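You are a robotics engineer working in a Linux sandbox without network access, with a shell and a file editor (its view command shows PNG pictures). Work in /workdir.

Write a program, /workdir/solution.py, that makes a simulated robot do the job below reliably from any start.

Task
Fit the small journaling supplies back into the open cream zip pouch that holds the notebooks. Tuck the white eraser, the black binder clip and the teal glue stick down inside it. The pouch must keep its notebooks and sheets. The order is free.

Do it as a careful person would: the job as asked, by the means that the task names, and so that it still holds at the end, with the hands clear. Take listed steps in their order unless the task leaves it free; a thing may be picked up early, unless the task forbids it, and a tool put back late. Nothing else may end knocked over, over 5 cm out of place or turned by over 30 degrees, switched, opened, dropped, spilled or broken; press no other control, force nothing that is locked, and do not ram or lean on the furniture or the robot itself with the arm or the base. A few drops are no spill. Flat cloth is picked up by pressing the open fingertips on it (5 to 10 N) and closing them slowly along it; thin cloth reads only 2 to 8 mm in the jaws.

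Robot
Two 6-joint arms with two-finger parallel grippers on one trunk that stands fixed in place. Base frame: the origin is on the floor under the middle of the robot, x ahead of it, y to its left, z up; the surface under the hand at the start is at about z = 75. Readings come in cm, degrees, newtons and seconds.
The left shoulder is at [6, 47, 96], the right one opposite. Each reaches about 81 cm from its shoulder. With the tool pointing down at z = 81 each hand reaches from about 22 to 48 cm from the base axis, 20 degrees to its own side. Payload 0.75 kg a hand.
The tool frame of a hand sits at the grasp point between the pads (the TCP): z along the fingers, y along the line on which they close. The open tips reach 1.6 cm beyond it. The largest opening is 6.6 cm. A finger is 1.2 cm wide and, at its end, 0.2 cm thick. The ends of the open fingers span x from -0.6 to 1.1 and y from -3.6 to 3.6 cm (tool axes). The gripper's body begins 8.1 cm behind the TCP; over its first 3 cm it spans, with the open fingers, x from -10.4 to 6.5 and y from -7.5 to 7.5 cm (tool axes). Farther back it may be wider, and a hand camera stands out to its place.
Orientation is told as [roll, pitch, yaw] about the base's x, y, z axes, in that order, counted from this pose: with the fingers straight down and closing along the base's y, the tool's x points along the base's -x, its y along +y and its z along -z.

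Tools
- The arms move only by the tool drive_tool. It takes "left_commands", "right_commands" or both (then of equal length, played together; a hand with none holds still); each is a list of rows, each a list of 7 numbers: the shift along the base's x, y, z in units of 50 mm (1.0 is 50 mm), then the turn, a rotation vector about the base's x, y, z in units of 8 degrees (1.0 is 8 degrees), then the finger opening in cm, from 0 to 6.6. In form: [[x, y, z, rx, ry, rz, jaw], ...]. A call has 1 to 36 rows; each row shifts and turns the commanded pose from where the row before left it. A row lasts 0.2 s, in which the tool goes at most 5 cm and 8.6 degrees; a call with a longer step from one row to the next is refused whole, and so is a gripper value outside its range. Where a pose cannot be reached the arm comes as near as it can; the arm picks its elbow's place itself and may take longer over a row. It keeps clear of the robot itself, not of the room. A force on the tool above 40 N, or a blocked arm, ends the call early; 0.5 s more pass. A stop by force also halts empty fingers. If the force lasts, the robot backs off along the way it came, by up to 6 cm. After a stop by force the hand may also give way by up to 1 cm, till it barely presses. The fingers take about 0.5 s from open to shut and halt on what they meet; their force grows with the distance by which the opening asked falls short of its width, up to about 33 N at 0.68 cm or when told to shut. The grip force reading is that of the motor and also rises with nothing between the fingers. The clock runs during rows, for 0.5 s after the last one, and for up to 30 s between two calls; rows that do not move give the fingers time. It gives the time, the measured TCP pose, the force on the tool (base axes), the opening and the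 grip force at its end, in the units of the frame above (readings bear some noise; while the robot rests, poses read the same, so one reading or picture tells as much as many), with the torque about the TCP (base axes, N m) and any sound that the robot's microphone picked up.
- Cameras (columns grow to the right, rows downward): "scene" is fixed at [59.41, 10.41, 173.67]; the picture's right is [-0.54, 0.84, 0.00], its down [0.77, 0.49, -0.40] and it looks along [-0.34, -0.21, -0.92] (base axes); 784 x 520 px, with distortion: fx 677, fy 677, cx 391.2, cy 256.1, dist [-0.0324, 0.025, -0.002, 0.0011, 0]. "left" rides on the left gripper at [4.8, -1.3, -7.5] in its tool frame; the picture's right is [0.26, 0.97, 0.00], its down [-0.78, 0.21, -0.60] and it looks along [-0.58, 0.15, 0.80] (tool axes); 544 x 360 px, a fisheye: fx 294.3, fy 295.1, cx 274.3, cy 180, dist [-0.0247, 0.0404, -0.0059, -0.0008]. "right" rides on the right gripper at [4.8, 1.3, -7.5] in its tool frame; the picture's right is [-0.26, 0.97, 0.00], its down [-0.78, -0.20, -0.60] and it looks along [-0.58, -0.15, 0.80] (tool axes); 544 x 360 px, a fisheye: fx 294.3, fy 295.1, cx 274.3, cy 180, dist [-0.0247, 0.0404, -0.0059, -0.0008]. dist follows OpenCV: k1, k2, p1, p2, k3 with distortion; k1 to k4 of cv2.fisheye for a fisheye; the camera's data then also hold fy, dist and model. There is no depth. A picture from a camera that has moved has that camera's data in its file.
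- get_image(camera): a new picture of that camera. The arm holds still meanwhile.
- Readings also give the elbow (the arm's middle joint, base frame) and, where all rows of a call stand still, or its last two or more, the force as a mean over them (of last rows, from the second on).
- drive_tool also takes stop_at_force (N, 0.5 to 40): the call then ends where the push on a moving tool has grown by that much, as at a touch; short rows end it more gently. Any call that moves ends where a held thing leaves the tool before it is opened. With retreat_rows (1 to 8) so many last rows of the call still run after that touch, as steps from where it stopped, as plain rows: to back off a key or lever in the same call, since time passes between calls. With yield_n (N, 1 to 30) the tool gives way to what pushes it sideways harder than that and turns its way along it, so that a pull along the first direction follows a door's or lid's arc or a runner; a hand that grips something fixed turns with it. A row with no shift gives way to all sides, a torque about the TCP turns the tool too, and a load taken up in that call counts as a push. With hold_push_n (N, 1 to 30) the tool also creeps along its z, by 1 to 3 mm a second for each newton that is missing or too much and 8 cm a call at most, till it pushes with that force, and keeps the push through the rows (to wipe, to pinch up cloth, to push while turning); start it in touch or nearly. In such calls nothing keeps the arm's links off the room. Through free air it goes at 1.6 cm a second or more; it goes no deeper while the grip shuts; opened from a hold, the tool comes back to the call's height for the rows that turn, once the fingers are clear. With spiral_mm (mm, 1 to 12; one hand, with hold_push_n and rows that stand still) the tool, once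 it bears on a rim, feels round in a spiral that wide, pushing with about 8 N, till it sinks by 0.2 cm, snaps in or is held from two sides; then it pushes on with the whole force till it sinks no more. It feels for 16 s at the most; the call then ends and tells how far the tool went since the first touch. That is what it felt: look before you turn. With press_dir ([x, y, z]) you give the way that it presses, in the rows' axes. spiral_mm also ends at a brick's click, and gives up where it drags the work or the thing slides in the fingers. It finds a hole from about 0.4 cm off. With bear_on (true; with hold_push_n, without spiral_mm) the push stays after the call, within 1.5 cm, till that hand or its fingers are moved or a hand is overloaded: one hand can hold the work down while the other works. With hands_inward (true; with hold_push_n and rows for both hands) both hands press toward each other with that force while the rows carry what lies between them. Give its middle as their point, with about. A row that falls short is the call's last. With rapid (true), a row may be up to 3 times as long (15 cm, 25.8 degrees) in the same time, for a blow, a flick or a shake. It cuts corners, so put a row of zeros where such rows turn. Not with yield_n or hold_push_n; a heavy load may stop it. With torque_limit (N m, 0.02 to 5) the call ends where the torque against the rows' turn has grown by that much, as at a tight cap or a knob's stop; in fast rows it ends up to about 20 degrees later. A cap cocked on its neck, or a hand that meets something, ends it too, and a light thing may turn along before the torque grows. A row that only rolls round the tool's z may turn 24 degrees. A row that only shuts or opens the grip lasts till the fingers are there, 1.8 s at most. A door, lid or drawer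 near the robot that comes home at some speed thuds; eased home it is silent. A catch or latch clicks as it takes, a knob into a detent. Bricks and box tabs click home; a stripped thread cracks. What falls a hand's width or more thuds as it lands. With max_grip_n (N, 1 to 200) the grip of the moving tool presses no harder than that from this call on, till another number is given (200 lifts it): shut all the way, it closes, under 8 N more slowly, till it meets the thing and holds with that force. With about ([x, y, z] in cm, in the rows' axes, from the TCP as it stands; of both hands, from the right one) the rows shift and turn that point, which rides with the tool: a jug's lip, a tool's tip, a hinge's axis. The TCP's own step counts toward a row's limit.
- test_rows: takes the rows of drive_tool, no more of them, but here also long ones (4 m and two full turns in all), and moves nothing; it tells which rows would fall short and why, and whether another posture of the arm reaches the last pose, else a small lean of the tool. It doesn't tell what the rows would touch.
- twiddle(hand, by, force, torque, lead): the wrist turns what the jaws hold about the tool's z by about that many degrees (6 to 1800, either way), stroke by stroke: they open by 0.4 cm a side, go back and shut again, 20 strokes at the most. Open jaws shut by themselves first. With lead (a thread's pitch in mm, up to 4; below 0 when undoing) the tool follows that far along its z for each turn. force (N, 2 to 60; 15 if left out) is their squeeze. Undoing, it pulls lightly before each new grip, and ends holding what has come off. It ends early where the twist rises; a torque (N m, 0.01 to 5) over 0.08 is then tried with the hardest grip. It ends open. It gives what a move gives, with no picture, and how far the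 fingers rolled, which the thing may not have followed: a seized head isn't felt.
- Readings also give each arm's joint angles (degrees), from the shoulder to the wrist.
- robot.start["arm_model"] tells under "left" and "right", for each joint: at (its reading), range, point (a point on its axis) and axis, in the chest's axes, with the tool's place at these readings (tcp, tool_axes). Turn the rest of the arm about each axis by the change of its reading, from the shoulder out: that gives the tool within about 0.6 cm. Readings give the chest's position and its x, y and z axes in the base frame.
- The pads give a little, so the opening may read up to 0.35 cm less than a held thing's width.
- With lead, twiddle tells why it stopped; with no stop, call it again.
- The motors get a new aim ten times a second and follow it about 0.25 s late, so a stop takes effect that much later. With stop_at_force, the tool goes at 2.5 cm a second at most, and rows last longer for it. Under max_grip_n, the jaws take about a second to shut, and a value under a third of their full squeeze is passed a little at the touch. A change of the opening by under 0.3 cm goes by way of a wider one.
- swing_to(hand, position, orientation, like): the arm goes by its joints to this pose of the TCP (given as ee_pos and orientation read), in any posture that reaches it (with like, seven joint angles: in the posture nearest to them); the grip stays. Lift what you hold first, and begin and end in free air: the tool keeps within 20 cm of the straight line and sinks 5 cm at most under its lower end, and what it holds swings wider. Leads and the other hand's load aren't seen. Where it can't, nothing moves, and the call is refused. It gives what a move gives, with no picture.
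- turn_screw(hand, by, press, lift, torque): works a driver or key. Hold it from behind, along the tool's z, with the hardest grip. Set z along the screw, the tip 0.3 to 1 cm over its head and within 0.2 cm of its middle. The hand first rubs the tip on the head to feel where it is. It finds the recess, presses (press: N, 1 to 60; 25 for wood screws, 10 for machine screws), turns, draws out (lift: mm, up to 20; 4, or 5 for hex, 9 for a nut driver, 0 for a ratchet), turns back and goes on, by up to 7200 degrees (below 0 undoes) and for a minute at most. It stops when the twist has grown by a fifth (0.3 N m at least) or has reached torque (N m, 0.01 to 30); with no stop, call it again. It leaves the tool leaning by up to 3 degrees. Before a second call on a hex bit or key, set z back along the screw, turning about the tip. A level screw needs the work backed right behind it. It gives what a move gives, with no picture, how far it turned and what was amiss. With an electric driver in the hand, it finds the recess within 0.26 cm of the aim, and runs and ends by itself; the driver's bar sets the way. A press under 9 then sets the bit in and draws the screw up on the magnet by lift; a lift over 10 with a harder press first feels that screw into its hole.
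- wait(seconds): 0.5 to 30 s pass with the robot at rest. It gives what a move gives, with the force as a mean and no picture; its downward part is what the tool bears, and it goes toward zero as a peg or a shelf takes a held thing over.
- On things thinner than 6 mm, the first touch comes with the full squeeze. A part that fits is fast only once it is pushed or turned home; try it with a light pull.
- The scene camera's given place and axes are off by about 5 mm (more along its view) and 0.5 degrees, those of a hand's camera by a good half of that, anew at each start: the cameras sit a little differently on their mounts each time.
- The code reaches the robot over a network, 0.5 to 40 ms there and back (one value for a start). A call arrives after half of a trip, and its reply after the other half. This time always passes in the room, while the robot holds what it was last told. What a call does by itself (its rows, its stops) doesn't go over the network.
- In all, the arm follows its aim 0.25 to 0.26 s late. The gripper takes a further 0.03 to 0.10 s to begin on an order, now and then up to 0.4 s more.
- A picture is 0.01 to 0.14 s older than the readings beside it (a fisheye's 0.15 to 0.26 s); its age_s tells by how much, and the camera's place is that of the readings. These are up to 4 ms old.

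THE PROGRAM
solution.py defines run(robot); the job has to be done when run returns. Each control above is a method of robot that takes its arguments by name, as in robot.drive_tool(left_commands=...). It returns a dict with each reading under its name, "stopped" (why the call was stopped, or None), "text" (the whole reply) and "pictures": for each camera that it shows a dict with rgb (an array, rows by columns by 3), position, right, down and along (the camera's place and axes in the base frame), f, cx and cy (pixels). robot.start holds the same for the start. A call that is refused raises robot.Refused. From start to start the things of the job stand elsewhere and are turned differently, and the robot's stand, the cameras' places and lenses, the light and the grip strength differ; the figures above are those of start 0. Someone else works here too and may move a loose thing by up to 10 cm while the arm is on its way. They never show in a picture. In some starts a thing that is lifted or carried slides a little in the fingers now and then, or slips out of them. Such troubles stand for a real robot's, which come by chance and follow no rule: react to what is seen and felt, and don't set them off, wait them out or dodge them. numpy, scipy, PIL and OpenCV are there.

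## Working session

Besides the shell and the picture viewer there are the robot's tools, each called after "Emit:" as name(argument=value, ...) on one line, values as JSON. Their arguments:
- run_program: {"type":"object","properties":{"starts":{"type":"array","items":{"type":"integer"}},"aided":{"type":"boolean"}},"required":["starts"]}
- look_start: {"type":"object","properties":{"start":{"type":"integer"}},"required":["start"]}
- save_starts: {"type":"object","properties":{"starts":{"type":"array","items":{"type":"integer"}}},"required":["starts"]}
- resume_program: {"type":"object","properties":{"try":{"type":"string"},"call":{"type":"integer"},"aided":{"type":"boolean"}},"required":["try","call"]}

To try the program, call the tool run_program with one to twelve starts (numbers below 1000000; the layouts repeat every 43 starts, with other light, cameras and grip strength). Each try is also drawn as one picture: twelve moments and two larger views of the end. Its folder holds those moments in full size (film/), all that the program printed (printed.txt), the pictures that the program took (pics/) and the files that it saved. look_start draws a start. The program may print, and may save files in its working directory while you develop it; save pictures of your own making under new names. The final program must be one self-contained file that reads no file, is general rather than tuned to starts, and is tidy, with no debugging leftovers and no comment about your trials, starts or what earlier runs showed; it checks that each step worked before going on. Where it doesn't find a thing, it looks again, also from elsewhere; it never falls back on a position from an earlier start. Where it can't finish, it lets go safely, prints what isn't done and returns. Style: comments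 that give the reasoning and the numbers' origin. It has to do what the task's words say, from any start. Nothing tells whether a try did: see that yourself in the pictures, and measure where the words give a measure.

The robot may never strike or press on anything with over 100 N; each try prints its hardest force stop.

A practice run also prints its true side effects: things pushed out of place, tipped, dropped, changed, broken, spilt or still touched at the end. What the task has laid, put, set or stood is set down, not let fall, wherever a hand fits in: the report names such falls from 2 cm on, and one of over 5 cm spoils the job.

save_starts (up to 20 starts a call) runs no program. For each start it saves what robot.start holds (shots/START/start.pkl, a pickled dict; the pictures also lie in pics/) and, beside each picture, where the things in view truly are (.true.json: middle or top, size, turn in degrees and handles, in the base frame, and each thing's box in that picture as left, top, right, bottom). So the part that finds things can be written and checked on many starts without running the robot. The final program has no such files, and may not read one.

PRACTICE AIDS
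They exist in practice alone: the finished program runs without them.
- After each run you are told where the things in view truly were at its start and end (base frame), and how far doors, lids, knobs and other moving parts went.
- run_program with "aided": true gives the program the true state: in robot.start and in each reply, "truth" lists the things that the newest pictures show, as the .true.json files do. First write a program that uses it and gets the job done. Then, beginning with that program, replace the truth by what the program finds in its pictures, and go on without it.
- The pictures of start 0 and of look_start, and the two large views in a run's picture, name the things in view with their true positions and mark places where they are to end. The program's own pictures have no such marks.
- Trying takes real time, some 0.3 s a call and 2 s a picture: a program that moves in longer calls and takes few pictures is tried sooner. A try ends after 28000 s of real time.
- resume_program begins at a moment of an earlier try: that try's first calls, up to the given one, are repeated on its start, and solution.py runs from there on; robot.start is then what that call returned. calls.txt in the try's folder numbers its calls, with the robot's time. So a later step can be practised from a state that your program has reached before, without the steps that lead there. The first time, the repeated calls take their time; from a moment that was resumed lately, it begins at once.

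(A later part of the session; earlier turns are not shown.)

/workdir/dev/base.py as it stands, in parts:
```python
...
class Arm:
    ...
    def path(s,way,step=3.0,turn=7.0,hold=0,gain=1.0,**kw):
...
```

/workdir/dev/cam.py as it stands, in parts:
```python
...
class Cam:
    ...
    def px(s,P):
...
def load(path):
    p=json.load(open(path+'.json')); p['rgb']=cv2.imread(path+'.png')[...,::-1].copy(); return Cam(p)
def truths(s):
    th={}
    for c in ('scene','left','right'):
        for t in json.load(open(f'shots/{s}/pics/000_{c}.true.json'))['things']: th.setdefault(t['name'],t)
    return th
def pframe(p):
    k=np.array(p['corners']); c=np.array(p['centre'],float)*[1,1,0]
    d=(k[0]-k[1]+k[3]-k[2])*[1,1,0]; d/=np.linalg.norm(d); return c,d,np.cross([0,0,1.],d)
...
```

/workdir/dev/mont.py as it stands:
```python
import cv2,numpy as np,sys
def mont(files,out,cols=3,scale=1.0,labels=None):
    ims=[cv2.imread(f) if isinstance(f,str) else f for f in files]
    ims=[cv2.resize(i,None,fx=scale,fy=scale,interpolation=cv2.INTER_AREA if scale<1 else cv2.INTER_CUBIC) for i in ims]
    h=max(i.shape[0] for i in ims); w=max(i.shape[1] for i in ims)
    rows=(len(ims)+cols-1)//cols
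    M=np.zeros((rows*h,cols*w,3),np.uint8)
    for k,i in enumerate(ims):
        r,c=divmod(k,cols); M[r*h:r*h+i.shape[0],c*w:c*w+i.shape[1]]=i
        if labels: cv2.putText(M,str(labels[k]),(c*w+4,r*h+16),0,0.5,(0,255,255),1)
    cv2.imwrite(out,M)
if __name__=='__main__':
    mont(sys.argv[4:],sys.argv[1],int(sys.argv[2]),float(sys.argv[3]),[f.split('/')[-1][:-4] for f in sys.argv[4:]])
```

Emit:
run_program(starts=[7,9,25,3,12], aided=true)

```text
start 7: the program ran to its end; ended at 115 s after 121 calls; force stops 0; side effects: none; picture: runs/013_start7/film.png
truly, at the start (base frame, cm): glue stick middle [29.7, 17.6, 79.8], turned 120.0 degrees; canvas zip pouch middle [62.1, -0.5, 80.8]; eraser middle [39.2, 2.4, 75.6], turned -164.0 degrees; binder clip middle [29.6, -21.2, 75.8], turned 25.0 degrees; pen middle [51.0, -27.1, 76.0], turned -142.0 degrees; pink sticker book cover middle [54.4, -23.4, 75.5], turned to -0.0 degrees (shut 0.0, open 180.0); pink sticker book middle [54.3, -23.3, 75.2], turned -45.0 degrees; mesh pen pouch middle [53.2, -28.5, 76.5]; brush pen middle [53.7, -27.7, 76.1], turned 43.0 degrees; sticker sheet middle [61.3, -3.0, 80.7], its own corners [[55.5, -2.3, 75.1], [67.0, -3.9, 75.1], [67.1, -3.5, 86.2], [55.6, -2.0, 86.2]], 10% lying open; sticker sheet middle [61.3, -2.8, 80.5], its own corners [[55.2, -2.1, 75.1], [67.3, -3.7, 75.1], [67.4, -3.5, 85.9], [55.3, -1.9, 85.9]], 10% lying open; highlighter middle [55.9, -28.7, 76.5], turned 43.0 degrees; grey notebook middle [62.0, -2.0, 80.2], turned 83.0 degrees; grey notebook cover middle [62.2, -1.2, 80.3], turned to -0.0 degrees (shut 0.0, open 180.0); yellow notebook middle [62.7, -0.6, 80.8], turned 82.0 degrees; white memo book cover middle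 [63.0, 1.7, 80.4], turned to -0.0 degrees (shut 0.0, open 180.0)
truly, at the end (base frame, cm): glue stick middle [39.5, 15.2, 76.3], turned 57.0 degrees; canvas zip pouch middle [62.1, -0.8, 80.8]; eraser middle [54.3, -0.2, 78.2], turned 164.0 degrees; binder clip middle [54.3, -1.8, 86.2], turned 141.0 degrees; sticker sheet middle [61.3, -3.0, 80.7], its own corners [[55.5, -2.4, 75.1], [67.0, -3.9, 75.1], [67.1, -3.5, 86.2], [55.6, -2.0, 86.2]], 10% lying open; sticker sheet middle [61.3, -2.8, 80.5], its own corners [[55.2, -2.1, 75.1], [67.3, -3.7, 75.1], [67.4, -3.5, 85.9], [55.3, -1.9, 85.9]], 10% lying open; kraft card middle [61.6, -3.2, 80.7], its own corners [[57.2, -2.8, 75.1], [66.1, -3.9, 75.1], [66.1, -3.5, 86.3], [57.2, -2.4, 86.3]], 12% lying open; grey notebook middle [62.0, -2.1, 80.2], turned 83.0 degrees; grey notebook cover middle [62.1, -1.3, 80.3], turned to -0.0 degrees (shut 0.0, open 180.0); yellow notebook middle [62.7, -0.7, 80.8], turned 83.0 degrees; yellow notebook cover middle [62.8, -0.1, 80.7], turned to 0.0 degrees (shut 0.0, open 180.0); white memo book middle [62.9, 0.8, 80.3], turned -98.0 degrees; white memo book cover middle [62.9, 1.4, 80.4], turned to -0.0 degrees (shut 0.0, open 180.0); black sticker album middle [62.8, 1.8, 79.9], turned -99.0 degrees; black sticker album cover middle [62.9, 2.0, 80.0], turned to -0.0 degrees (shut 0.0, open 180.0); zip pull middle [71.0, -2.8, 86.8], turned to 25.0 degrees (shut 0.0, open 25.0)
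truly, parts that move: pink sticker book cover turns from 0 (shut) to 180 (open) degrees: -0 at the start, -0 to -0 on the way, -0 at the end; grey notebook cover turns from 0 (shut) to 180 (open) degrees: -0 at the start, -0 to -0 on the way, -0 at the end; white memo book cover turns from 0 (shut) to 180 (open) degrees: -0 at the start, -0 to -0 on the way, -0 at the end; yellow notebook cover turns from 0 (shut) to 180 (open) degrees: 0 at the start, 0 to 0 on the way, 0 at the end; black sticker album cover turns from 0 (shut) to 180 (open) degrees: -0 at the start, -0 to -0 on the way, -0 at the end; zip pull turns from 0 (shut) to 25 (open) degrees: -5.5 at the start, -6.1 to 25 on the way, 25 at the end; lobster clasp turns from 0 (shut) to 110 (open) degrees: -1.4 at the start, -1.4 to -1.4 on the way, -1.4 at the end; key ring turns from 0 (shut) to 120 (open) degrees: -3.5 at the start, -3.5 to -3.5 on the way, -3.5 at the end
.6] | ca 0.0,-0.1,80.8 t 87.8 |
END  ca 0.0,0.0,80.8 t 87.8 |  ca 0.0,0.0,80.8 t 87.8 | 33.7
take eraser right gap 2.1 48.8
eraser right 35 50 [  48.   40.   60.  -28.   36. -143.] [6.2, 2.2, 1.2] -65.0 91 [90.4, 97.0]
off -1.2 6.6
(-5.5, 0.2, 86.9) [0.2 0.2 0.2] Fz -2.1  er -5.4,0.4,90.4 t92 [87.2, 93.7] | ca 0.0,0.0,80.8 t 87.8 |
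(-8.4, 0.2, 86.8) [ 0.1 -0.1  0.1] Fz -4.4  er -8.5,0.2,90.2 t91 [86.9, 93.4] | ca -0.0,0.1,80.8 t 87.8 |
(-8.4, 0.2, 85.8) [-0.1 -0.2 -0.3] Fz 5.2  er -8.6,0.2,88.6 t91 [85.4, 91.9] | ca -0.0,0.1,80.8 t 87.8 |
(-8.2, -2.3, 85.8) [-0.   0.1  0.4] Fz -2.7  er -8.4,-2.1,89.4 t91 [86.1, 92.6] | ca 0.0,-0.3,80.8 t 87.9 |
(-8.2, -2.3, 84) [-0.  -0.3 -0.1] Fz 4.8  er -8.4,-2.4,87.0 t91 [83.8, 90.3] | ca -0.0,-0.5,80.6 t 87.9 |
(-8.2, -2.1999999999999997, 82.5) [0.1 0.1 0.2] Fz 3.7  er -8.3,-2.0,85.8 t91 [82.6, 89.1] | ca -0.0,-0.4,80.7 t 87.9 |
(-8.1, -2.1, 81.0) [-0.1 -0.1 -0.2] Fz 5.8  er -8.6,-2.2,83.9 t91 [80.6, 87.1] | ca -0.1,-0.4,80.5 t 87.9 |
END  er -7.8,-0.7,78.2 t90 [75.1, 81.3] | ca 0.0,-0.1,80.8 t 87.8 |  er -7.8,-0.7,78.2 t90 [75.1, 81.3] | ca 0.0,-0.1,80.8 t 87.8 | 74.2
moved
take binder clip right gap 3.11 91.6
binder clip right 35 50 [  48.   40.   61.  -28.   35. -143.] [3.2, 5.3, 1.7] 117.0 90 [92.1, 97.4]
off -0.7 5.0
(-5.5, 0.2, 86.9) [0.1 0.1 0.1] Fz -0.3  er -7.8,-0.7,78.2 t90 [75.1, 81.3] | bi -5.4,0.4,89.6 t91 [87.0, 92.3] | ca 0.0,-0.1,80.8 t 87.8 |
(-8.4, 0.2, 86.8) [0.  0.2 0.1] Fz -4.3  er -7.8,-0.7,78.2 t90 [75.1, 81.3] | bi -8.4,0.5,89.4 t90 [86.8, 92.1] | ca 0.0,-0.1,80.8 t 87.8 |
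(-8.4, 0.2, 85.8) [-0.  -0.3 -0.4] Fz 5.3  er -7.8,-0.7,78.2 t90 [75.1, 81.3] | bi -8.6,0.1,87.9 t90 [85.3, 90.6] | ca 0.0,-0.1,80.8 t 87.8 |
(-8.2, -2.3, 85.8) [0.1 0.2 0.6] Fz -4.6  er -7.8,-0.7,78.2 t90 [75.1, 81.3] | bi -8.3,-2.0,88.9 t90 [86.2, 91.5] | ca 0.0,-0.2,80.8 t 87.8 |
(-8.2, -2.3, 84) [-0.1 -0.2 -0.3] Fz 4.6  er -7.8,-0.7,78.2 t90 [75.1, 81.3] | bi -8.5,-2.3,86.1 t90 [83.5, 88.8] | ca 0.0,-0.3,80.7 t 87.8 |
(-8.2, -2.1999999999999997, 82.5) [0.2 0.2 0.3] Fz 5.4  er -7.8,-0.7,78.2 t90 [75.1, 81.3] | bi -8.2,-1.9,85.2 t90 [82.5, 87.9] | ca -0.1,-0.3,80.6 t 87.8 |
(-8.1, -2.1, 81.9) [-0.3 -0.1 -0.2] Fz 4.8  er -7.8,-0.7,78.2 t90 [75.1, 81.3] | bi -8.7,-2.1,84.1 t89 [81.4, 86.8] | ca -0.0,-0.4,80.5 t 87.8 |
END  er -7.8,-0.7,78.2 t90 [75.1, 81.3] | bi -7.6,-2.3,86.2 t73 [83.0, 89.4] | ca 0.0,-0.3,80.8 t 87.8 |  er -7.8,-0.7,78.2 t90 [75.1, 81.3] | bi -7.6,-2.3,86.2 t73 [83.0, 89.4] | ca 0.0,-0.3,80.8 t 87.8 | 114.7

start 9: the program ran to its end; ended at 111 s after 113 calls; force stops 0; side effects: none; picture: runs/013_start9/film.png
truly, at the start (base frame, cm): glue stick middle [33.7, 13.7, 79.8], turned 144.0 degrees; canvas zip pouch middle [57.1, -0.5, 80.8]; eraser middle [24.8, 11.2, 75.6], turned 82.0 degrees; binder clip middle [32.6, -22.7, 75.8], turned -9.0 degrees; pen middle [46.0, -27.1, 76.0], turned -142.0 degrees; pink sticker book cover middle [49.4, -23.4, 75.5], turned to -0.0 degrees (shut 0.0, open 180.0); mesh pen pouch middle [48.2, -28.5, 76.5]; pink sticker book middle [49.3, -23.3, 75.2], turned -45.0 degrees; brush pen middle [48.7, -27.7, 76.1], turned 43.0 degrees; highlighter middle [50.9, -28.7, 76.5], turned 43.0 degrees; sticker sheet middle [56.3, -3.0, 80.7], its own corners [[50.5, -2.3, 75.1], [62.0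, -3.9, 75.1], [62.1, -3.5, 86.2], [50.6, -2.0, 86.2]], 10% lying open; grey notebook middle [57.0, -2.0, 80.2], turned 83.0 degrees; pen middle [51.2, -31.0, 76.1], turned -137.0 degrees; grey notebook cover middle [57.2, -1.2, 80.3], turned to -0.0 degrees (shut 0.0, open 180.0); yellow notebook middle [57.7, -0.6, 80.8], turned 82.0 degrees; yellow notebook cover middle [57.8, 0.1, 80.7], turned to 0.0 degrees (shut 0.0, open 180.0)
truly, at the end (base frame, cm): glue stick middle [48.7, 0.1, 80.2], turned -163.0 degrees; canvas zip pouch middle [56.8, -0.4, 80.5]; eraser middle [49.3, 2.1, 87.9], turned 94.0 degrees; binder clip middle [49.3, -1.2, 85.1], turned 133.0 degrees; sticker sheet middle [56.2, -3.1, 80.7], its own corners [[50.4, -2.7, 75.1], [62.0, -3.7, 75.1], [62.0, -3.4, 86.2], [50.5, -2.3, 86.2]], 9% lying open; kraft card middle [56.6, -3.2, 80.7], its own corners [[52.1, -2.9, 75.1], [61.0, -3.7, 75.1], [61.0, -3.5, 86.3], [52.1, -2.6, 86.3]], 11% lying open; sticker sheet middle [56.3, -3.0, 80.5], its own corners [[50.3, -2.6, 75.1], [62.4, -3.7, 75.1], [62.4, -3.4, 85.9], [50.3, -2.3, 85.9]], 10% lying open; grey notebook middle [57.3, -2.3, 80.2], turned 85.0 degrees; grey notebook cover middle [57.4, -1.4, 80.3], turned to -0.0 degrees (shut 0.0, open 180.0); yellow notebook middle [57.8, -0.8, 80.8], turned 82.0 degrees; yellow notebook cover middle [57.9, -0.1, 80.7], turned to -0.0 degrees (shut 0.0, open 180.0); white memo book middle [57.9, 0.9, 80.3], turned -98.0 degrees; white memo book cover middle [57.9, 1.6, 80.4], turned to -0.0 degrees (shut 0.0, open 180.0); black sticker album cover middle [57.9, 2.1, 80.0], turned to -0.0 degrees (shut 0.0, open 180.0); zip pull middle [65.6, -2.7, 86.8], turned to 23.5 degrees (shut 0.0, open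 25.0); pouch zip slider middle [65.8, -1.6, 87.3], turned 174.0 degrees
truly, parts that move: pink sticker book cover turns from 0 (shut) to 180 (open) degrees: -0 at the start, -0 to -0 on the way, -0 at the end; grey notebook cover turns from 0 (shut) to 180 (open) degrees: -0 at the start, -0 to -0 on the way, -0 at the end; yellow notebook cover turns from 0 (shut) to 180 (open) degrees: 0 at the start, 0 to 0 on the way, -0 at the end; black sticker album cover turns from 0 (shut) to 180 (open) degrees: -0 at the start, -0 to -0 on the way, -0 at the end; white memo book cover turns from 0 (shut) to 180 (open) degrees: -0 at the start, -0 to -0 on the way, -0 at the end; zip pull turns from 0 (shut) to 25 (open) degrees: -5.5 at the start, -5.5 to 23.5 on the way, 23.5 at the end; key ring turns from 0 (shut) to 120 (open) degrees: -3.5 at the start, -26.6 to -3.3 on the way, -26.6 at the end; lobster clasp turns from 0 (shut) to 110 (open) degrees: -1.4 at the start, -1.8 to -1.4 on the way, -1.8 at the end
 0.2, 86.8) [-0.1 -0.1  0.1] Fz -4.3  gl -8.4,0.2,81.1 t0 [76.2, 85.9] | er -8.7,-0.1,90.2 t88 [87.0, 93.3] | ca -0.1,-0.0,80.7 t 87.8 |
(-8.4, 0.2, 85.8) [-0.2 -0.  -0.2] Fz 5.9  gl -8.4,0.2,80.9 t1 [76.1, 85.8] | er -8.8,0.0,88.9 t87 [85.8, 92.1] | ca -0.2,-0.0,80.7 t 87.8 |
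(-8.2, 2.5, 85.8) [ 0.1 -0.1  0.2] Fz -6.3  gl -8.3,0.4,80.7 t1 [75.8, 85.6] | er -8.3,2.2,89.4 t88 [86.2, 92.5] | ca -0.2,0.2,80.6 t 87.7 |
(-8.2, 2.5, 84) [0.1 0.2 0.5] Fz 6.7  gl -8.3,0.5,80.0 t4 [75.0, 84.9] | er -8.3,2.3,87.9 t88 [84.8, 91.1] | ca -0.2,0.2,80.5 t 87.7 |
(-8.2, 2.4, 82.5) [ 0.2 -0.3  1.6] Fz 15.2  gl -8.2,-1.0,80.0 t13 [75.0, 85.0] | er -8.3,1.6,87.7 t90 [84.5, 90.8] | ca -0.3,0.2,80.4 t 87.6 |
END  gl -8.4,-0.6,80.2 t13 [75.1, 85.3] | er -8.2,1.5,87.9 t103 [84.7, 91.1] | ca -0.3,0.1,80.6 t 87.7 |  gl -8.4,-0.6,80.2 t13 [75.1, 85.3] | er -8.2,1.5,87.9 t103 [84.7, 91.1] | ca -0.3,0.1,80.6 t 87.7 | 71.4
take binder clip right gap 3.1 86.0
binder clip right 35 50 [  52.   33.   74.  -38.   32. -130.] [3.2, 5.3, 1.7] 117.0 91 [92.0, 97.4]
off -1.5 4.7
(-5.5, 0.2, 86.9) [0.2 0.1 0.3] Fz 2.9  gl -8.4,-0.6,80.2 t13 [75.1, 85.3] | er -8.2,1.5,87.9 t103 [84.7, 91.1] | bi -5.3,0.3,89.9 t91 [87.2, 92.6] | ca -0.3,0.1,80.6 t 87.7 |
(-8.4, 0.2, 86.8) [ 0.  -0.1 -0.1] Fz -6.6  gl -8.4,-0.5,80.2 t14 [75.1, 85.2] | er -8.4,2.0,87.8 t107 [84.6, 91.0] | bi -8.4,0.1,89.5 t91 [86.8, 92.2] | ca -0.3,0.1,80.5 t 87.7 |
(-8.4, 0.2, 85.8) [-0.1 -0.1  0. ] Fz 6.1  gl -8.4,-0.4,80.2 t15 [75.1, 85.2] | er -8.4,2.3,87.7 t105 [84.5, 90.9] | bi -8.5,0.2,88.6 t91 [85.9, 91.3] | ca -0.3,0.2,80.5 t 87.6 |
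(-8.2, -2.3, 85.8) [0.1 0.1 0.1] Fz -5.5  gl -8.4,-0.6,80.2 t14 [75.1, 85.3] | er -8.3,1.8,87.8 t104 [84.6, 91.0] | bi -8.0,-2.1,88.7 t91 [86.0, 91.4] | ca -0.3,0.1,80.5 t 87.7 |
(-8.2, -2.3, 84) [ 0.  -0.2  0. ] Fz 4.7  er -8.2,1.6,87.9 t103 [84.6, 91.1] | bi -8.1,-2.4,86.8 t91 [84.2, 89.5] | ca -0.3,-0.0,80.5 t 87.7 |
(-8.2, -2.1999999999999997, 82.5) [-0.1  0.  -0.2] Fz 6.1  er -8.2,1.7,87.8 t105 [84.6, 91.0] | bi -8.3,-2.0,85.2 t91 [82.5, 87.9] | ca -0.3,0.1,80.4 t 87.6 |
(-8.1, -2.1, 81.9) [0.1 0.2 0.3] Fz 5.9  er -8.1,1.9,87.8 t106 [84.6, 91.0] | bi -7.9,-1.7,85.1 t92 [82.4, 87.8] | ca -0.3,0.1,80.4 t 87.6 |
END  gl -8.4,-0.5,80.2 t14 [75.1, 85.2] | er -8.1,1.5,87.9 t104 [84.7, 91.1] | bi -7.6,-1.7,85.1 t74 [82.1, 88.0] | ca -0.3,0.1,80.5 t 87.7 |  gl -8.4,-0.5,80.2 t14 [75.1, 85.2] | er -8.1,1.5,87.9 t104 [84.7, 91.1] | bi -7.6,-1.7,85.1 t74 [82.1, 88.0] | ca -0.3,0.1,80.5 t 87.7 | 110.4

start 25: the program ran to its end; ended at 111 s after 114 calls; force stops 0; side effects: none; picture: runs/013_start25/film.png
truly, at the start (base frame, cm): glue stick middle [31.1, 30.0, 79.8], turned 138.0 degrees; canvas zip pouch middle [62.1, 4.5, 80.8]; eraser middle [46.7, 18.6, 75.6], turned -79.0 degrees; binder clip middle [25.5, 8.2, 75.8], turned -179.0 degrees; sticker sheet middle [61.3, 2.0, 80.7], its own corners [[55.5, 2.7, 75.1], [67.0, 1.1, 75.1], [67.1, 1.5, 86.2], [55.6, 3.0, 86.2]], 10% lying open; sticker sheet middle [61.3, 2.2, 80.5], its own corners [[55.2, 2.9, 75.1], [67.3, 1.3, 75.1], [67.4, 1.5, 85.9], [55.3, 3.1, 85.9]], 10% lying open; pen middle [51.0, -22.1, 76.0], turned -142.0 degrees; kraft card middle [61.6, 1.8, 80.7], its own corners [[57.2, 2.2, 75.1], [66.1, 1.1, 75.1], [66.1, 1.5, 86.3], [57.2, 2.6, 86.3]], 12% lying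 open; pink sticker book cover middle [54.4, -18.4, 75.5], turned to -0.0 degrees (shut 0.0, open 180.0); grey notebook middle [62.0, 3.0, 80.2], turned 83.0 degrees; pink sticker book middle [54.3, -18.3, 75.2], turned -45.0 degrees; grey notebook cover middle [62.2, 3.8, 80.3], turned to -0.0 degrees (shut 0.0, open 180.0); yellow notebook middle [62.7, 4.4, 80.8], turned 82.0 degrees; yellow notebook cover middle [62.8, 5.1, 80.7], turned to 0.0 degrees (shut 0.0, open 180.0); mesh pen pouch middle [53.2, -23.5, 76.5]; brush pen middle [53.7, -22.7, 76.1], turned 43.0 degrees
truly, at the end (base frame, cm): glue stick middle [55.3, 2.1, 80.0], turned 158.0 degrees; canvas zip pouch middle [62.6, 3.9, 80.2]; eraser middle [55.8, 12.4, 75.6], turned 75.0 degrees; binder clip middle [42.7, 26.0, 77.5], turned 131.0 degrees; white memo book cover middle [63.2, 6.2, 80.4], turned to -0.0 degrees (shut 0.0, open 180.0); white memo book middle [63.2, 5.6, 80.3], turned 97.0 degrees; yellow notebook cover middle [63.5, 4.9, 80.7], turned to -0.0 degrees (shut 0.0, open 180.0); yellow notebook middle [63.5, 4.2, 80.8], turned 90.0 degrees; sticker sheet middle [62.7, 1.7, 80.7], its own corners [[56.9, 1.6, 75.1], [68.5, 1.2, 75.1], [68.5, 1.8, 86.2], [56.9, 2.2, 86.2]], 10% lying open; kraft card middle [62.7, 1.6, 80.7], its own corners [[58.2, 1.5, 75.1], [67.2, 1.2, 75.1], [67.2, 1.7, 86.3], [58.2, 2.0, 86.3]], 11% lying open; sticker sheet middle [62.9, 1.8, 80.5], its own corners [[56.8, 1.7, 75.1], [69.0, 1.3, 75.1], [69.1, 1.8, 85.9], [56.9, 2.3, 85.9]], 15% lying open; grey notebook middle [63.8, 2.8, 80.2], turned 89.0 degrees; pouch zip slider middle [71.3, 4.0, 87.1], turned -167.0 degrees; zip pull middle [71.5, 2.7, 86.9], turned to 14.3 degrees (shut 0.0, open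 25.0); key ring middle [72.0, 1.5, 85.7], turned to -19.4 degrees (shut 0.0, open 120.0); lobster clasp middle [71.8, 0.4, 83.9], turned to -42.6 degrees (shut 0.0, open 110.0)
truly, parts that move: pink sticker book cover turns from 0 (shut) to 180 (open) degrees: -0 at the start, -0 to -0 on the way, -0 at the end; grey notebook cover turns from 0 (shut) to 180 (open) degrees: -0 at the start, -0 to -0 on the way, -0 at the end; yellow notebook cover turns from 0 (shut) to 180 (open) degrees: 0 at the start, 0 to 0 on the way, -0 at the end; white memo book cover turns from 0 (shut) to 180 (open) degrees: -0 at the start, -0 to -0 on the way, -0 at the end; zip pull turns from 0 (shut) to 25 (open) degrees: -5.5 at the start, -5.5 to 25 on the way, 14.3 at the end; key ring turns from 0 (shut) to 120 (open) degrees: -3.5 at the start, -26 to -3.5 on the way, -19.4 at the end; black sticker album cover turns from 0 (shut) to 180 (open) degrees: -0 at the start, -0 to -0 on the way, -0 at the end; lobster clasp turns from 0 (shut) to 110 (open) degrees: -14.2 at the start, -42.7 to -14.2 on the way, -42.6 at the end
.0  gl -8.4,0.1,80.6 t0 [75.7, 85.5] | er -8.4,0.4,88.6 t89 [85.4, 91.7] | ca -0.2,-0.0,80.6 t 87.8 |
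(-8.2, 2.5, 85.8) [ 0.1 -0.1  0.4] Fz -5.2  gl -8.3,0.3,80.5 t3 [75.6, 85.4] | er -8.1,2.4,89.3 t89 [86.2, 92.4] | ca -0.2,0.2,80.5 t 87.7 |
(-8.2, 2.5, 84) [0.1 0.1 0.5] Fz 10.5  gl -8.3,-0.5,80.1 t16 [74.9, 85.2] | er -8.0,2.7,87.6 t90 [84.5, 90.7] | ca -0.2,0.3,80.5 t 87.6 |
(-8.2, 2.4, 82.5) [-0.3  0.2 -0.6] Fz 5.7  gl -7.4,-2.1,79.3 t49 [74.9, 83.7] | er -8.5,2.7,85.0 t88 [81.9, 88.1] | ca -0.2,0.2,79.9 t 87.2 |
(-8.1, 2.3000000000000003, 81.0) [ 0.1 -0.4  0.6] Fz 7.4  gl -6.5,-2.9,79.2 t52 [74.9, 83.5] | er -8.0,1.9,84.6 t90 [81.5, 87.8] | ca 0.4,-0.0,79.9 t 87.2 |
END  gl -6.5,-3.0,79.8 t41 [75.0, 84.6] | er -7.8,1.3,86.4 t99 [83.2, 89.6] | ca 0.4,-0.2,80.2 t 87.3 |  gl -6.5,-3.0,79.8 t41 [75.0, 84.6] | er -7.8,1.3,86.4 t99 [83.2, 89.6] | ca 0.4,-0.2,80.2 t 87.3 | 74.3
take binder clip left gap 3.09 85.7
binder clip left 55 50 [ 32.  33.  72.  42.  36. 123.] [3.2, 5.3, 1.7] 29.0 88 [91.6, 97.0]
off -1.0 5.6
(-5.5, 0.2, 86.9) [ 0.2 -0.1  0.1] Fz 0.2  gl -6.5,-3.0,79.8 t41 [75.0, 84.6] | er -7.8,1.3,86.4 t99 [83.2, 89.6] | bi -5.3,0.1,89.7 t88 [87.0, 92.4] | ca 0.4,-0.2,80.2 t 87.3 |
(-8.4, 0.2, 86.8) [-0.   0.   0.6] Fz -3.3  gl -6.5,-3.0,79.8 t41 [75.0, 84.6] | er -7.8,1.3,86.4 t99 [83.2, 89.6] | bi -8.4,0.2,90.1 t88 [87.4, 92.8] | ca 0.4,-0.2,80.2 t 87.3 |
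(-8.4, 0.2, 85.8) [-0.2 -0.  -0.4] Fz 4.7  gl -6.5,-3.0,79.8 t41 [75.0, 84.6] | er -8.0,1.6,86.3 t106 [83.1, 89.4] | bi -8.6,0.3,87.5 t86 [84.8, 90.3] | ca 0.4,-0.2,80.2 t 87.3 |
(-8.2, 2.5, 85.8) [-0.1 -0.3  0.4] Fz -5.4  gl -6.5,-3.0,79.8 t41 [75.0, 84.6] | er -8.3,2.6,85.4 t135 [82.8, 88.0] | bi -8.3,2.2,88.4 t87 [85.7, 91.1] | ca 0.4,-0.1,80.1 t 87.3 |
(-8.2, 2.5, 84) [-0.1  0.1 -0.2] Fz 5.5  gl -6.5,-3.0,79.6 t40 [74.9, 84.4] | er -8.0,3.0,81.9 t140 [79.4, 84.5] | bi -8.3,2.7,85.9 t86 [83.2, 88.6] | ca 0.4,-0.2,80.0 t 87.3 |
(-8.2, 2.4, 82.5) [-0.2 -0.  -0.1] Fz 5.4  gl -6.4,-3.3,80.0 t34 [75.0, 84.9] | er -7.4,7.1,75.7 t2 [75.1, 76.4] | bi -8.4,2.5,84.5 t86 [81.8, 87.2] | ca 0.6,-0.5,80.2 t 87.4 |
(-8.1, 2.3000000000000003, 81.9) [ 0.2 -0.2  0.1] Fz 3.3  gl -6.4,-3.3,80.0 t34 [75.0, 84.9] | er -7.3,7.0,75.6 t0 [75.0, 76.2] | bi -7.9,2.2,84.2 t86 [81.5, 86.9] | ca 0.6,-0.5,80.2 t 87.4 |
END  gl -6.4,-3.3,80.0 t34 [75.0, 84.9] | er -7.3,7.0,75.6 t0 [75.0, 76.2] | ca 0.6,-0.5,80.2 t 87.4 |  gl -6.4,-3.3,80.0 t34 [75.0, 84.9] | er -7.3,7.0,75.6 t0 [75.0, 76.2] | ca 0.6,-0.5,80.2 t 87.4 | 111.4

start 3: the program ran to its end; ended at 126 s after 120 calls; force stops 0; side effects: none; picture: runs/013_start3/film.png
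truly, at the start (base frame, cm): glue stick middle [34.6, 3.3, 79.8], turned 26.0 degrees; canvas zip pouch middle [57.1, -5.5, 80.8]; eraser middle [32.2, -20.8, 75.6], turned -65.0 degrees; binder clip middle [35.0, -42.1, 75.8], turned 72.0 degrees; index card middle [39.8, 61.0, 75.0], its own corners [[36.1, 66.2, 75.0], [36.1, 55.7, 75.0], [43.5, 55.7, 75.0], [43.5, 66.2, 75.0]], 100% lying open; chipboard card middle [55.0, 48.0, 75.1], turned -86.0 degrees; sketch pad middle [51.0, 64.0, 75.4], turned -90.0 degrees; rubber stamp middle [69.5, 45.0, 78.9], turned -82.0 degrees; ink pad middle [71.0, 56.5, 75.8], turned -90.0 degrees; pen middle [46.0, -32.1, 76.0], turned -142.0 degrees; mesh pen pouch middle [48.2, -33.5, 76.5]; brush pen middle [48.7, -32.7, 76.1], turned 43.0 degrees; highlighter middle [50.9, -33.7, 76.5], turned 43.0 degrees; pink sticker book cover middle [49.4, -28.4, 75.5], turned to -0.0 degrees (shut 0.0, open 180.0); rubber stamp middle [76.0, 45.5, 78.9], turned -96.0 degrees; pink sticker book middle [49.3, -28.3, 75.2], turned -45.0 degrees
truly, at the end (base frame, cm): glue stick middle [31.4, 6.1, 76.3], turned 41.0 degrees; canvas zip pouch middle [57.1, -5.7, 80.8]; eraser middle [49.4, -4.9, 78.2], turned 151.0 degrees; binder clip middle [48.9, -6.5, 84.5], turned 129.0 degrees; sticker sheet middle [56.3, -7.9, 80.7], its own corners [[50.5, -7.4, 75.1], [62.0, -8.9, 75.1], [62.1, -8.4, 86.2], [50.6, -6.9, 86.2]], 10% lying open; sticker sheet middle [56.3, -7.8, 80.5], its own corners [[50.2, -7.2, 75.1], [62.3, -8.7, 75.1], [62.4, -8.4, 85.9], [50.3, -6.8, 85.9]], 11% lying open; kraft card middle [56.6, -8.1, 80.7], its own corners [[52.2, -7.8, 75.1], [61.1, -8.9, 75.1], [61.1, -8.3, 86.3], [52.2, -7.3, 86.3]],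 12% lying open; grey notebook middle [57.0, -7.0, 80.2], turned 82.0 degrees; grey notebook cover middle [57.2, -6.2, 80.3], turned to -0.0 degrees (shut 0.0, open 180.0); yellow notebook middle [57.7, -5.6, 80.8], turned 82.0 degrees; yellow notebook cover middle [57.8, -4.9, 80.7], turned to -0.0 degrees (shut 0.0, open 180.0); white memo book middle [57.9, -4.1, 80.3], turned -98.0 degrees; white memo book cover middle [57.9, -3.4, 80.4], turned to -0.0 degrees (shut 0.0, open 180.0); black sticker album middle [57.9, -3.1, 79.9], turned -98.0 degrees; black sticker album cover middle [57.9, -2.9, 80.0], turned to -0.0 degrees (shut 0.0, open 180.0); zip pull middle [66.0, -7.6, 86.9], turned to 25.0 degrees (shut 0.0, open 25.0)
truly, parts that move: pink sticker book cover turns from 0 (shut) to 180 (open) degrees: -0 at the start, -0 to -0 on the way, -0 at the end; white memo book cover turns from 0 (shut) to 180 (open) degrees: -0 at the start, -0 to -0 on the way, -0 at the end; yellow notebook cover turns from 0 (shut) to 180 (open) degrees: 0 at the start, 0 to 0 on the way, -0 at the end; grey notebook cover turns from 0 (shut) to 180 (open) degrees: -0 at the start, -0 to -0 on the way, -0 at the end; zip pull turns from 0 (shut) to 25 (open) degrees: -5.5 at the start, -6.6 to 25 on the way, 25 at the end; lobster clasp turns from 0 (shut) to 110 (open) degrees: -1.4 at the start, -1.4 to -1.4 on the way, -1.4 at the end; key ring turns from 0 (shut) to 120 (open) degrees: -3.5 at the start, -24.7 to 2.6 on the way, -23.1 at the end; black sticker album cover turns from 0 (shut) to 180 (open) degrees: -0 at the start, -0 to -0 on the way, -0 at the end
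z -2.9  ca 0.0,0.0,80.8 t 87.8 |
END  ca 0.0,0.0,80.8 t 87.8 |  ca 0.0,0.0,80.8 t 87.8 | 54.1
take eraser right gap 2.09 68.6
eraser right 30 50 [  50.   26.   84.  -43.   31. -122.] [6.2, 2.2, 1.2] -120.0 92 [90.6, 96.9]
off -1.1 6.6
(-5.5, 0.2, 86.9) [0.1 0.1 0.1] Fz 0.4  er -5.4,0.4,90.1 t92 [86.9, 93.2] | ca 0.0,0.0,80.8 t 87.8 |
(-8.4, 0.2, 86.8) [-0.1  0.   0.5] Fz -4.5  er -8.6,0.3,90.3 t92 [87.1, 93.4] | ca 0.0,0.0,80.8 t 87.8 |
(-8.4, 0.2, 85.8) [ 0.  -0.1 -0.3] Fz 5.6  er -8.5,0.1,88.5 t92 [85.3, 91.6] | ca 0.0,0.0,80.8 t 87.8 |
(-8.2, -2.3, 85.8) [ 0.1 -0.   0.4] Fz -5.6  er -8.3,-2.2,89.3 t91 [86.1, 92.4] | ca 0.0,-0.3,80.8 t 87.9 |
(-8.2, -2.3, 84) [-0.1 -0.  -0.1] Fz 5.6  er -8.6,-2.4,86.9 t91 [83.7, 90.0] | ca -0.1,-0.3,80.7 t 87.9 |
(-8.2, -2.1999999999999997, 82.5) [-0.1 -0.1 -0.1] Fz 5.1  er -8.6,-2.3,85.4 t91 [82.2, 88.5] | ca -0.2,-0.3,80.6 t 87.9 |
(-8.1, -2.1, 81.0) [0.1 0.2 0.3] Fz 6.2  er -8.2,-1.8,84.3 t92 [81.1, 87.4] | ca -0.1,-0.3,80.7 t 87.9 |
END  er -7.7,-0.4,78.2 t90 [75.1, 81.3] | ca 0.0,-0.1,80.8 t 87.8 |  er -7.7,-0.4,78.2 t90 [75.1, 81.3] | ca 0.0,-0.1,80.8 t 87.8 | 93.0
take binder clip right gap 3.1 102.8
binder clip right 30 50 [  50.   26.   83.  -44.   31. -122.] [3.2, 5.3, 1.7] 113.0 89 [92.2, 97.6]
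off -0.8 5.1
(-5.5, 0.2, 86.9) [ 0.   0.1 -0. ] Fz 2.9  er -7.7,-0.4,78.2 t90 [75.1, 81.3] | bi -5.6,0.3,89.5 t89 [86.8, 92.2] | ca 0.0,-0.1,80.8 t 87.8 |
(-8.4, 0.2, 86.8) [-0.  -0.2  0.4] Fz -6.0  er -7.7,-0.4,78.2 t90 [75.1, 81.3] | bi -8.6,-0.0,89.8 t89 [87.1, 92.5] | ca 0.0,-0.1,80.8 t 87.8 |
(-8.4, 0.2, 85.8) [-0.1  0.  -0.3] Fz 4.6  er -7.7,-0.4,78.2 t90 [75.1, 81.3] | bi -8.7,0.1,88.1 t89 [85.4, 90.8] | ca 0.0,-0.1,80.8 t 87.8 |
(-8.2, -2.3, 85.8) [ 0.1 -0.1  0.2] Fz -4.5  er -7.7,-0.4,78.2 t90 [75.1, 81.3] | bi -8.4,-2.4,88.6 t88 [85.9, 91.3] | ca 0.0,-0.2,80.8 t 87.8 |
(-8.2, -2.3, 84) [-0.2 -0.1 -0.2] Fz 3.7  er -7.7,-0.4,78.2 t90 [75.1, 81.3] | bi -8.6,-2.5,86.3 t88 [83.6, 89.0] | ca 0.0,-0.3,80.7 t 87.8 |
(-8.2, -2.1999999999999997, 82.5) [0.1 0.  0.2] Fz 4.7  er -7.7,-0.4,78.2 t90 [75.1, 81.3] | bi -8.4,-2.2,85.2 t88 [82.5, 88.0] | ca -0.1,-0.3,80.6 t 87.8 |
(-8.1, -2.1, 81.9) [0.  0.3 0.2] Fz 5.8  er -7.7,-0.4,78.2 t90 [75.1, 81.3] | bi -8.3,-1.9,84.6 t89 [81.8, 87.3] | ca -0.1,-0.3,80.5 t 87.8 |
END  er -7.7,-0.4,78.2 t90 [75.1, 81.3] | bi -8.0,-2.1,84.5 t79 [81.4, 87.7] | ca 0.0,-0.2,80.8 t 87.8 |  er -7.7,-0.4,78.2 t90 [75.1, 81.3] | bi -8.0,-2.1,84.5 t79 [81.4, 87.7] | ca 0.0,-0.2,80.8 t 87.8 | 126.2

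start 12: the program ran to its end; ended at 109 s after 108 calls; force stops 0; side effects: pouch slider was pushed out of place; yellow notebook was pushed out of place; memo book was pushed out of place; grey notebook was pushed out of place; sticker album was pushed out of place; pouch was pushed out of place; picture: runs/013_start12/film.png
truly, at the start (base frame, cm): glue stick middle [43.1, 10.9, 79.8], turned -156.0 degrees; canvas zip pouch middle [62.1, -0.5, 80.8]; eraser middle [33.4, 7.8, 75.6], turned -64.0 degrees; binder clip middle [21.8, -13.8, 75.8], turned 155.0 degrees; pen middle [51.0, -27.1, 76.0], turned -142.0 degrees; pink sticker book cover middle [54.4, -23.4, 75.5], turned to -0.0 degrees (shut 0.0, open 180.0); pink sticker book middle [54.3, -23.3, 75.2], turned -45.0 degrees; sticker sheet middle [61.3, -3.0, 80.7], its own corners [[55.5, -2.3, 75.1], [67.0, -3.9, 75.1], [67.1, -3.5, 86.2], [55.6, -2.0, 86.2]], 10% lying open; sticker sheet middle [61.3, -2.8, 80.5], its own corners [[55.2, -2.1, 75.1], [67.3, -3.7, 75.1], [67.4, -3.5, 85.9], [55.3, -1.9, 85.9]], 10% lying open; mesh pen pouch middle [53.2, -28.5, 76.5]; kraft card middle [61.6, -3.2, 80.7], its own corners [[57.2, -2.8, 75.1], [66.1, -3.9, 75.1], [66.1, -3.5, 86.3], [57.2, -2.4, 86.3]], 12% lying open; brush pen middle [53.7, -27.7, 76.1], turned 43.0 degrees; grey notebook middle [62.0, -2.0, 80.2], turned 83.0 degrees; grey notebook cover middle [62.2, -1.2, 80.3], turned to -0.0 degrees (shut 0.0, open 180.0)
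truly, at the end (base frame, cm): canvas zip pouch middle [64.0, 7.5, 77.8]; eraser middle [61.5, 18.1, 76.1], turned 22.0 degrees; binder clip middle [48.8, 17.5, 75.8], turned 149.0 degrees; key ring middle [74.3, 11.7, 78.9], turned to 21.5 degrees (shut 0.0, open 120.0); zip pull middle [74.1, 13.1, 78.2], turned to 25.0 degrees (shut 0.0, open 25.0); lobster clasp middle [75.1, 9.9, 78.0], turned to 45.8 degrees (shut 0.0, open 110.0); chain link middle [76.9, 8.1, 76.5], turned to -6.2 degrees (shut 0.0, open 110.0); acrylic charm middle [76.1, 3.0, 75.8], turned to 17.3 degrees (shut 0.0, open 120.0); jump ring middle [76.8, 7.1, 76.2], turned to -95.4 degrees (shut 0.0, open 110.0); pink sticker book cover middle [54.4, -23.4, 75.5], turned to -0.0 degrees (shut 0.0, open 180.0); pink sticker book middle [54.3, -23.3, 75.2], turned -45.0 degrees; pen middle [51.0, -27.1, 76.0], turned -142.0 degrees; brush pen middle [53.7, -27.7, 76.1], turned 43.0 degrees; black journal cover middle [87.4, 20.5, 80.7], turned to 1.0 degrees (shut 0.0, open 180.0); highlighter middle [55.9, -28.7, 76.5], turned 43.0 degrees; mesh pen pouch middle [53.2, -28.5, 76.5]
truly, parts that move: pink sticker book cover turns from 0 (shut) to 180 (open) degrees: -0 at the start, -0 to -0 on the way, -0 at the end; grey notebook cover turns from 0 (shut) to 180 (open) degrees: -0 at the start, -0 to -0 on the way, -0 at the end; white memo book cover turns from 0 (shut) to 180 (open) degrees: -0 at the start, -0 to -0 on the way, -0 at the end; black sticker album cover turns from 0 (shut) to 180 (open) degrees: -0 at the start, -0 to 0.7 on the way, 0.5 at the end; yellow notebook cover turns from 0 (shut) to 180 (open) degrees: 0 at the start, 0 to 0 on the way, -0 at the end; zip pull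 turns from 0 (shut) to 25 (open) degrees: -5.5 at the start, -5.5 to 25 on the way, 25 at the end; key ring turns from 0 (shut) to 120 (open) degrees: -3.5 at the start, -18.1 to 21.5 on the way, 21.5 at the end; lobster clasp turns from 0 (shut) to 110 (open) degrees: 45.8 at the start, 45.8 to 45.8 on the way, 45.8 at the end
0,80.7 t 87.7 |
(-8.6, 0.2, 79) [-0.1  0.1  0.1] Fz 5.5  gl -8.7,0.3,84.0 t2 [79.1, 88.9] | ca -0.1,-0.0,80.6 t 87.7 |
END  gl -8.4,0.2,80.8 t3 [75.9, 85.8] | ca -0.2,0.1,80.6 t 87.7 |  gl -8.4,0.2,80.8 t3 [75.9, 85.8] | ca -0.2,0.1,80.6 t 87.7 | 36.4
take eraser right gap 2.09 51.0
eraser right 35 50 [  48.   40.   61.  -29.   35. -142.] [6.2, 2.2, 1.2] -133.0 92 [89.5, 95.7]
off -2.0 7.2
(-5.5, 0.2, 86.9) [0.1 0.1 0. ] Fz -0.6  gl -8.4,0.2,80.9 t3 [75.9, 85.8] | er -5.4,0.3,90.0 t92 [86.9, 93.2] | ca -0.2,-0.0,80.6 t 87.7 |
(-8.4, 0.2, 86.8) [-0.  -0.   0.3] Fz -2.6  gl -8.4,0.2,80.9 t3 [76.0, 85.8] | er -8.3,0.2,90.2 t92 [87.1, 93.3] | ca -0.2,-0.0,80.6 t 87.7 |
(-8.4, 0.2, 85.8) [ 0.1 -0.1 -0. ] Fz 6.8  gl -8.4,0.2,80.9 t3 [75.9, 85.8] | er -8.2,0.0,89.0 t93 [85.8, 92.1] | ca -0.2,-0.0,80.6 t 87.7 |
(-8.2, -2.3, 85.8) [ 0.1 -0.   0.1] Fz -6.6  gl -8.3,-0.2,80.9 t2 [76.0, 85.8] | er -8.0,-2.4,89.0 t92 [85.9, 92.2] | ca -0.2,-0.1,80.6 t 87.8 |
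(-8.2, -2.3, 84) [0.  0.  0.6] Fz 9.2  gl -8.3,-0.2,80.0 t4 [75.0, 84.9] | er -8.0,-2.4,87.8 t93 [84.7, 91.0] | ca -0.2,-0.1,80.5 t 87.7 |
(-8.2, -2.1999999999999997, 82.5) [0.1 0.2 1.4] Fz 14.5  gl -8.4,0.7,80.0 t8 [74.9, 85.0] | er -7.9,-2.0,87.6 t96 [84.4, 90.9] | ca -0.2,0.1,80.5 t 87.7 |
END  gl -8.3,0.3,80.0 t12 [74.9, 85.1] | er -7.6,-2.2,87.6 t90 [84.4, 90.9] | ca -0.2,-0.1,80.6 t 87.7 |  gl -8.3,0.3,80.0 t12 [74.9, 85.1] | er -7.6,-2.2,87.6 t90 [84.4, 90.9] | ca -0.2,-0.1,80.6 t 87.7 | 73.1
take binder clip left gap 3.08 85.6
binder clip left 55 50 [ 36.  40.  59.  34.  38. 134.] [3.2, 5.3, 1.7] 26.0 91 [92.1, 97.5]
off -1.5 5.6
(-5.5, 0.2, 86.9) [ 0.1 -0.   0.1] Fz -0.1  gl -8.3,0.2,80.1 t13 [75.0, 85.2] | er -5.8,-0.7,86.4 t2 [85.8, 87.1] | bi -5.4,0.2,89.7 t90 [87.0, 92.4] | ca -0.2,0.1,80.6 t 87.7 |
(-8.4, 0.2, 86.8) [-0.1 -0.   0.1] Fz -3.0  gl -8.3,0.4,80.1 t13 [75.0, 85.3] | er -5.8,-0.8,86.6 t5 [85.7, 87.4] | bi -8.6,0.2,89.6 t90 [86.9, 92.3] | ca -0.2,-0.0,80.6 t 87.8 |
(-8.4, 0.2, 85.8) [-0.2 -0.2  0.7] Fz 10.9  gl -7.9,0.3,80.1 t12 [75.0, 85.2] | er -5.8,-0.9,87.0 t36 [84.6, 89.4] | bi -8.7,-0.1,89.2 t91 [86.5, 91.9] | ca 0.1,0.0,80.6 t 87.7 |
(-8.2, 2.5, 85.8) [-0.  -0.2  0.7] Fz -0.3  gl -7.7,1.5,80.1 t2 [75.2, 85.0] | er -5.5,1.6,87.1 t33 [84.9, 89.3] | bi -8.3,2.3,89.2 t91 [86.6, 91.9] | ca 0.3,1.2,80.5 t 87.9 |
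(-8.2, 2.5, 84) [0.8 0.4 1.5] Fz 18.1  gl -6.7,0.9,80.0 t7 [74.9, 85.0] | er -4.0,2.5,85.3 t7 [84.5, 86.0] | bi -7.3,2.7,88.4 t94 [85.6, 91.2] | ca 1.1,2.6,80.1 t 87.6 |
END   109.1
```

```bash
cd /workdir; cat > dev/sc.py <<'E'
import sys,glob,cv2; sys.path.insert(0,'/workdir/dev')
from mont import mont
from cam import *
# usage: sc.py run lo hi [kind] : crops round the pouch of one kind of picture
d=sorted(glob.glob('/workdir/runs/'+sys.argv[1]+'*'))[-1]; kind=sys.argv[4] if len(sys.argv)>4 else 'scene'
f=[x for x in sorted(glob.glob(d+'/pics/*.png')) if ('scene' in x)==(kind=='scene') and int(sys.argv[2])<=int(x.split('/')[-1][:3])<=int(sys.argv[3])]
s=int(d.split('start')[-1])%43; o,u,v=pframe(truths(s)['canvas zip pouch']); ims=[]
for x in f:
    im=cv2.imread(x)
    if 'scene' in x:
        c=load(x[:-4]); a,b=c.px(o-4*u+[0,0,85]); k=c.f[0]/np.linalg.norm(c.c-o-[0,0,85])*22/300
        im=cv2.warpAffine(im,np.array([[k,0,a-150*k],[0,k,b-120*k]]),(300,240),flags=cv2.INTER_CUBIC|cv2.WARP_INVERSE_MAP)
    else: im=im[20:260,122:422]
    ims.append(im)
mont(ims,'/workdir/view/m.png',min(5,len(ims)),1,[x.split('/')[-1][:-4] for x in f])
E
python dev/sc.py 013_start9 30 999; head -c 1500 runs/013_start7/printed.txt; head -c 700 runs/013_start3/printed.txt
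```

```text
take glue stick left gap 2.27 18.2
glue stick left 55 50 [ 37.  43.  49.  28.  46. 143.] [2.5, 2.4, 9.7] 149.0 8 [90.4, 100.5]
off -0.3 9.3
(-5.5, 0.2, 86.9) [ 0.1 -0.   0.4] Fz -3.0  gl -5.4,0.2,92.4 t8 [87.4, 97.5] | ca 0.0,0.0,80.8 t 87.8 |
(-8.7, 0.2, 86.8) [-0.1 -0.1  0.6] Fz -0.8  gl -8.8,0.1,92.4 t8 [87.4, 97.5] | ca 0.0,0.0,80.8 t 87.8 |
(-8.7, 0.2, 84) [ 0.  -0.1  1.5] Fz 13.5  gl -8.8,0.0,90.5 t7 [85.5, 95.6] | ca 0.0,-0.1,80.8 t 87.8 |
END  ca 0.0,0.0,80.8 t 87.8 |  ca 0.0,0.0,80.8 t 87.8 | 33.7
take eraser right gap 2.1 48.8
eraser right 35 50 [  48.   40.   60.  -28.   36. -143.] [6.2, 2.2, 1.2] -65.0 91 [90.4, 97.0]
off -1.2 6.6
(-5.5, 0.2, 86.9) [0.2 0.2 0.2] Fz -2.1  er -5.4,0.4,90.4 t92 [87.2, 93.7] | ca 0.0,0.0,80.8 t 87.8 |
(-8.4, 0.2, 86.8) [ 0.1 -0.1  0.1] Fz -4.4  er -8.5,0.2,90.2 t91 [86.9, 93.4] | ca -0.0,0.1,80.8 t 87.8 |
(-8.4, 0.2, 85.8) [-0.1 -0.2 -0.3] Fz 5.2  er -8.6,0.2,88.6 t91 [85.4, 91.9] | ca -0.0,0.1,80.8 t 87.8 |
(-8.2, -2.3, 85.8) [-0.   0.1  0.4] Fz -2.7  er -8.4,-2.1,89.4 t91 [86.1, 92.6] | ca 0.0,-0.3,80.8 t 87.9 |
(-8.2, -2.3, 84) [-0.  -0.3 -0.1] Fz 4.8  er -8.4,-2.4,87.0 t91 [83.8, 90.3] | ca -0.0,-0.5,80.6 t 87.9 |
(-8.2, -2.1999999999999997, 82.5) [0.1 0.1 0.2] Fz 3.7  er -8.3,-2.0,85.8 t91 [82.6, 89.1] | ca -0.0,-0.4,80.7 t 87.9 |
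(-8.1, -2.1, 81.0) [-0.1 -0.1 -0.2] Fz 5.8  er -8.6,-2.2,83.9 t91 [80.6, 87.1] | ca -0.1,-0.4,80.5 t 87.9 |
END  er -7.8,-0.7,78.2 t90 [75.1, 81.3] | ca 0.0,-0.1,80.8 t 87.8 |  er -7.8,-0.7,78.2 t90 [75take glue stick left gap 2.12 17.9
glue stick left 60 50 [ 43.  43.  48.  27.  44. 143.] [2.5, 2.4, 9.7] 41.0 90 [74.6, 77.9]
off 17.7 25.9
(-5.5, 0.2, 86.9) [-17.7  10.4  -9.5] Fz 2.7  ca 0.0,0.0,80.8 t 87.8 |
(-8.7, 0.2, 86.8) [-14.5  10.3 -10.2] Fz 3.2  ca 0.0,0.0,80.8 t 87.8 |
(-8.7, 0.2, 84) [-14.8   9.4  -6.5] Fz -6.0  ca 0.0,0.0,80.8 t 87.8 |
(-8.6, 0.2, 79) [-13.9   8.5  -7.2] Fz -2.9  ca 0.0,0.0,80.8 t 87.8 |
END  ca 0.0,0.0,80.8 t 87.8 |  ca 0.0,0.0,80.8 t 87.8 | 54.1
take eraser right gap 2.09 68.6
eraser right 30 50 [  50.   26.   84.  -43.   31. -122.] [6.2, 2.2, 1.2] -120.0 92 [90.6, 96.9]
off -1.1 6.6
(-5.5, 0.2, 86.9) [0.1 0.1 0.1] Fz 0.4  er -5.4,0.4,90.1 t92 [86.9, 93.2] | 
```

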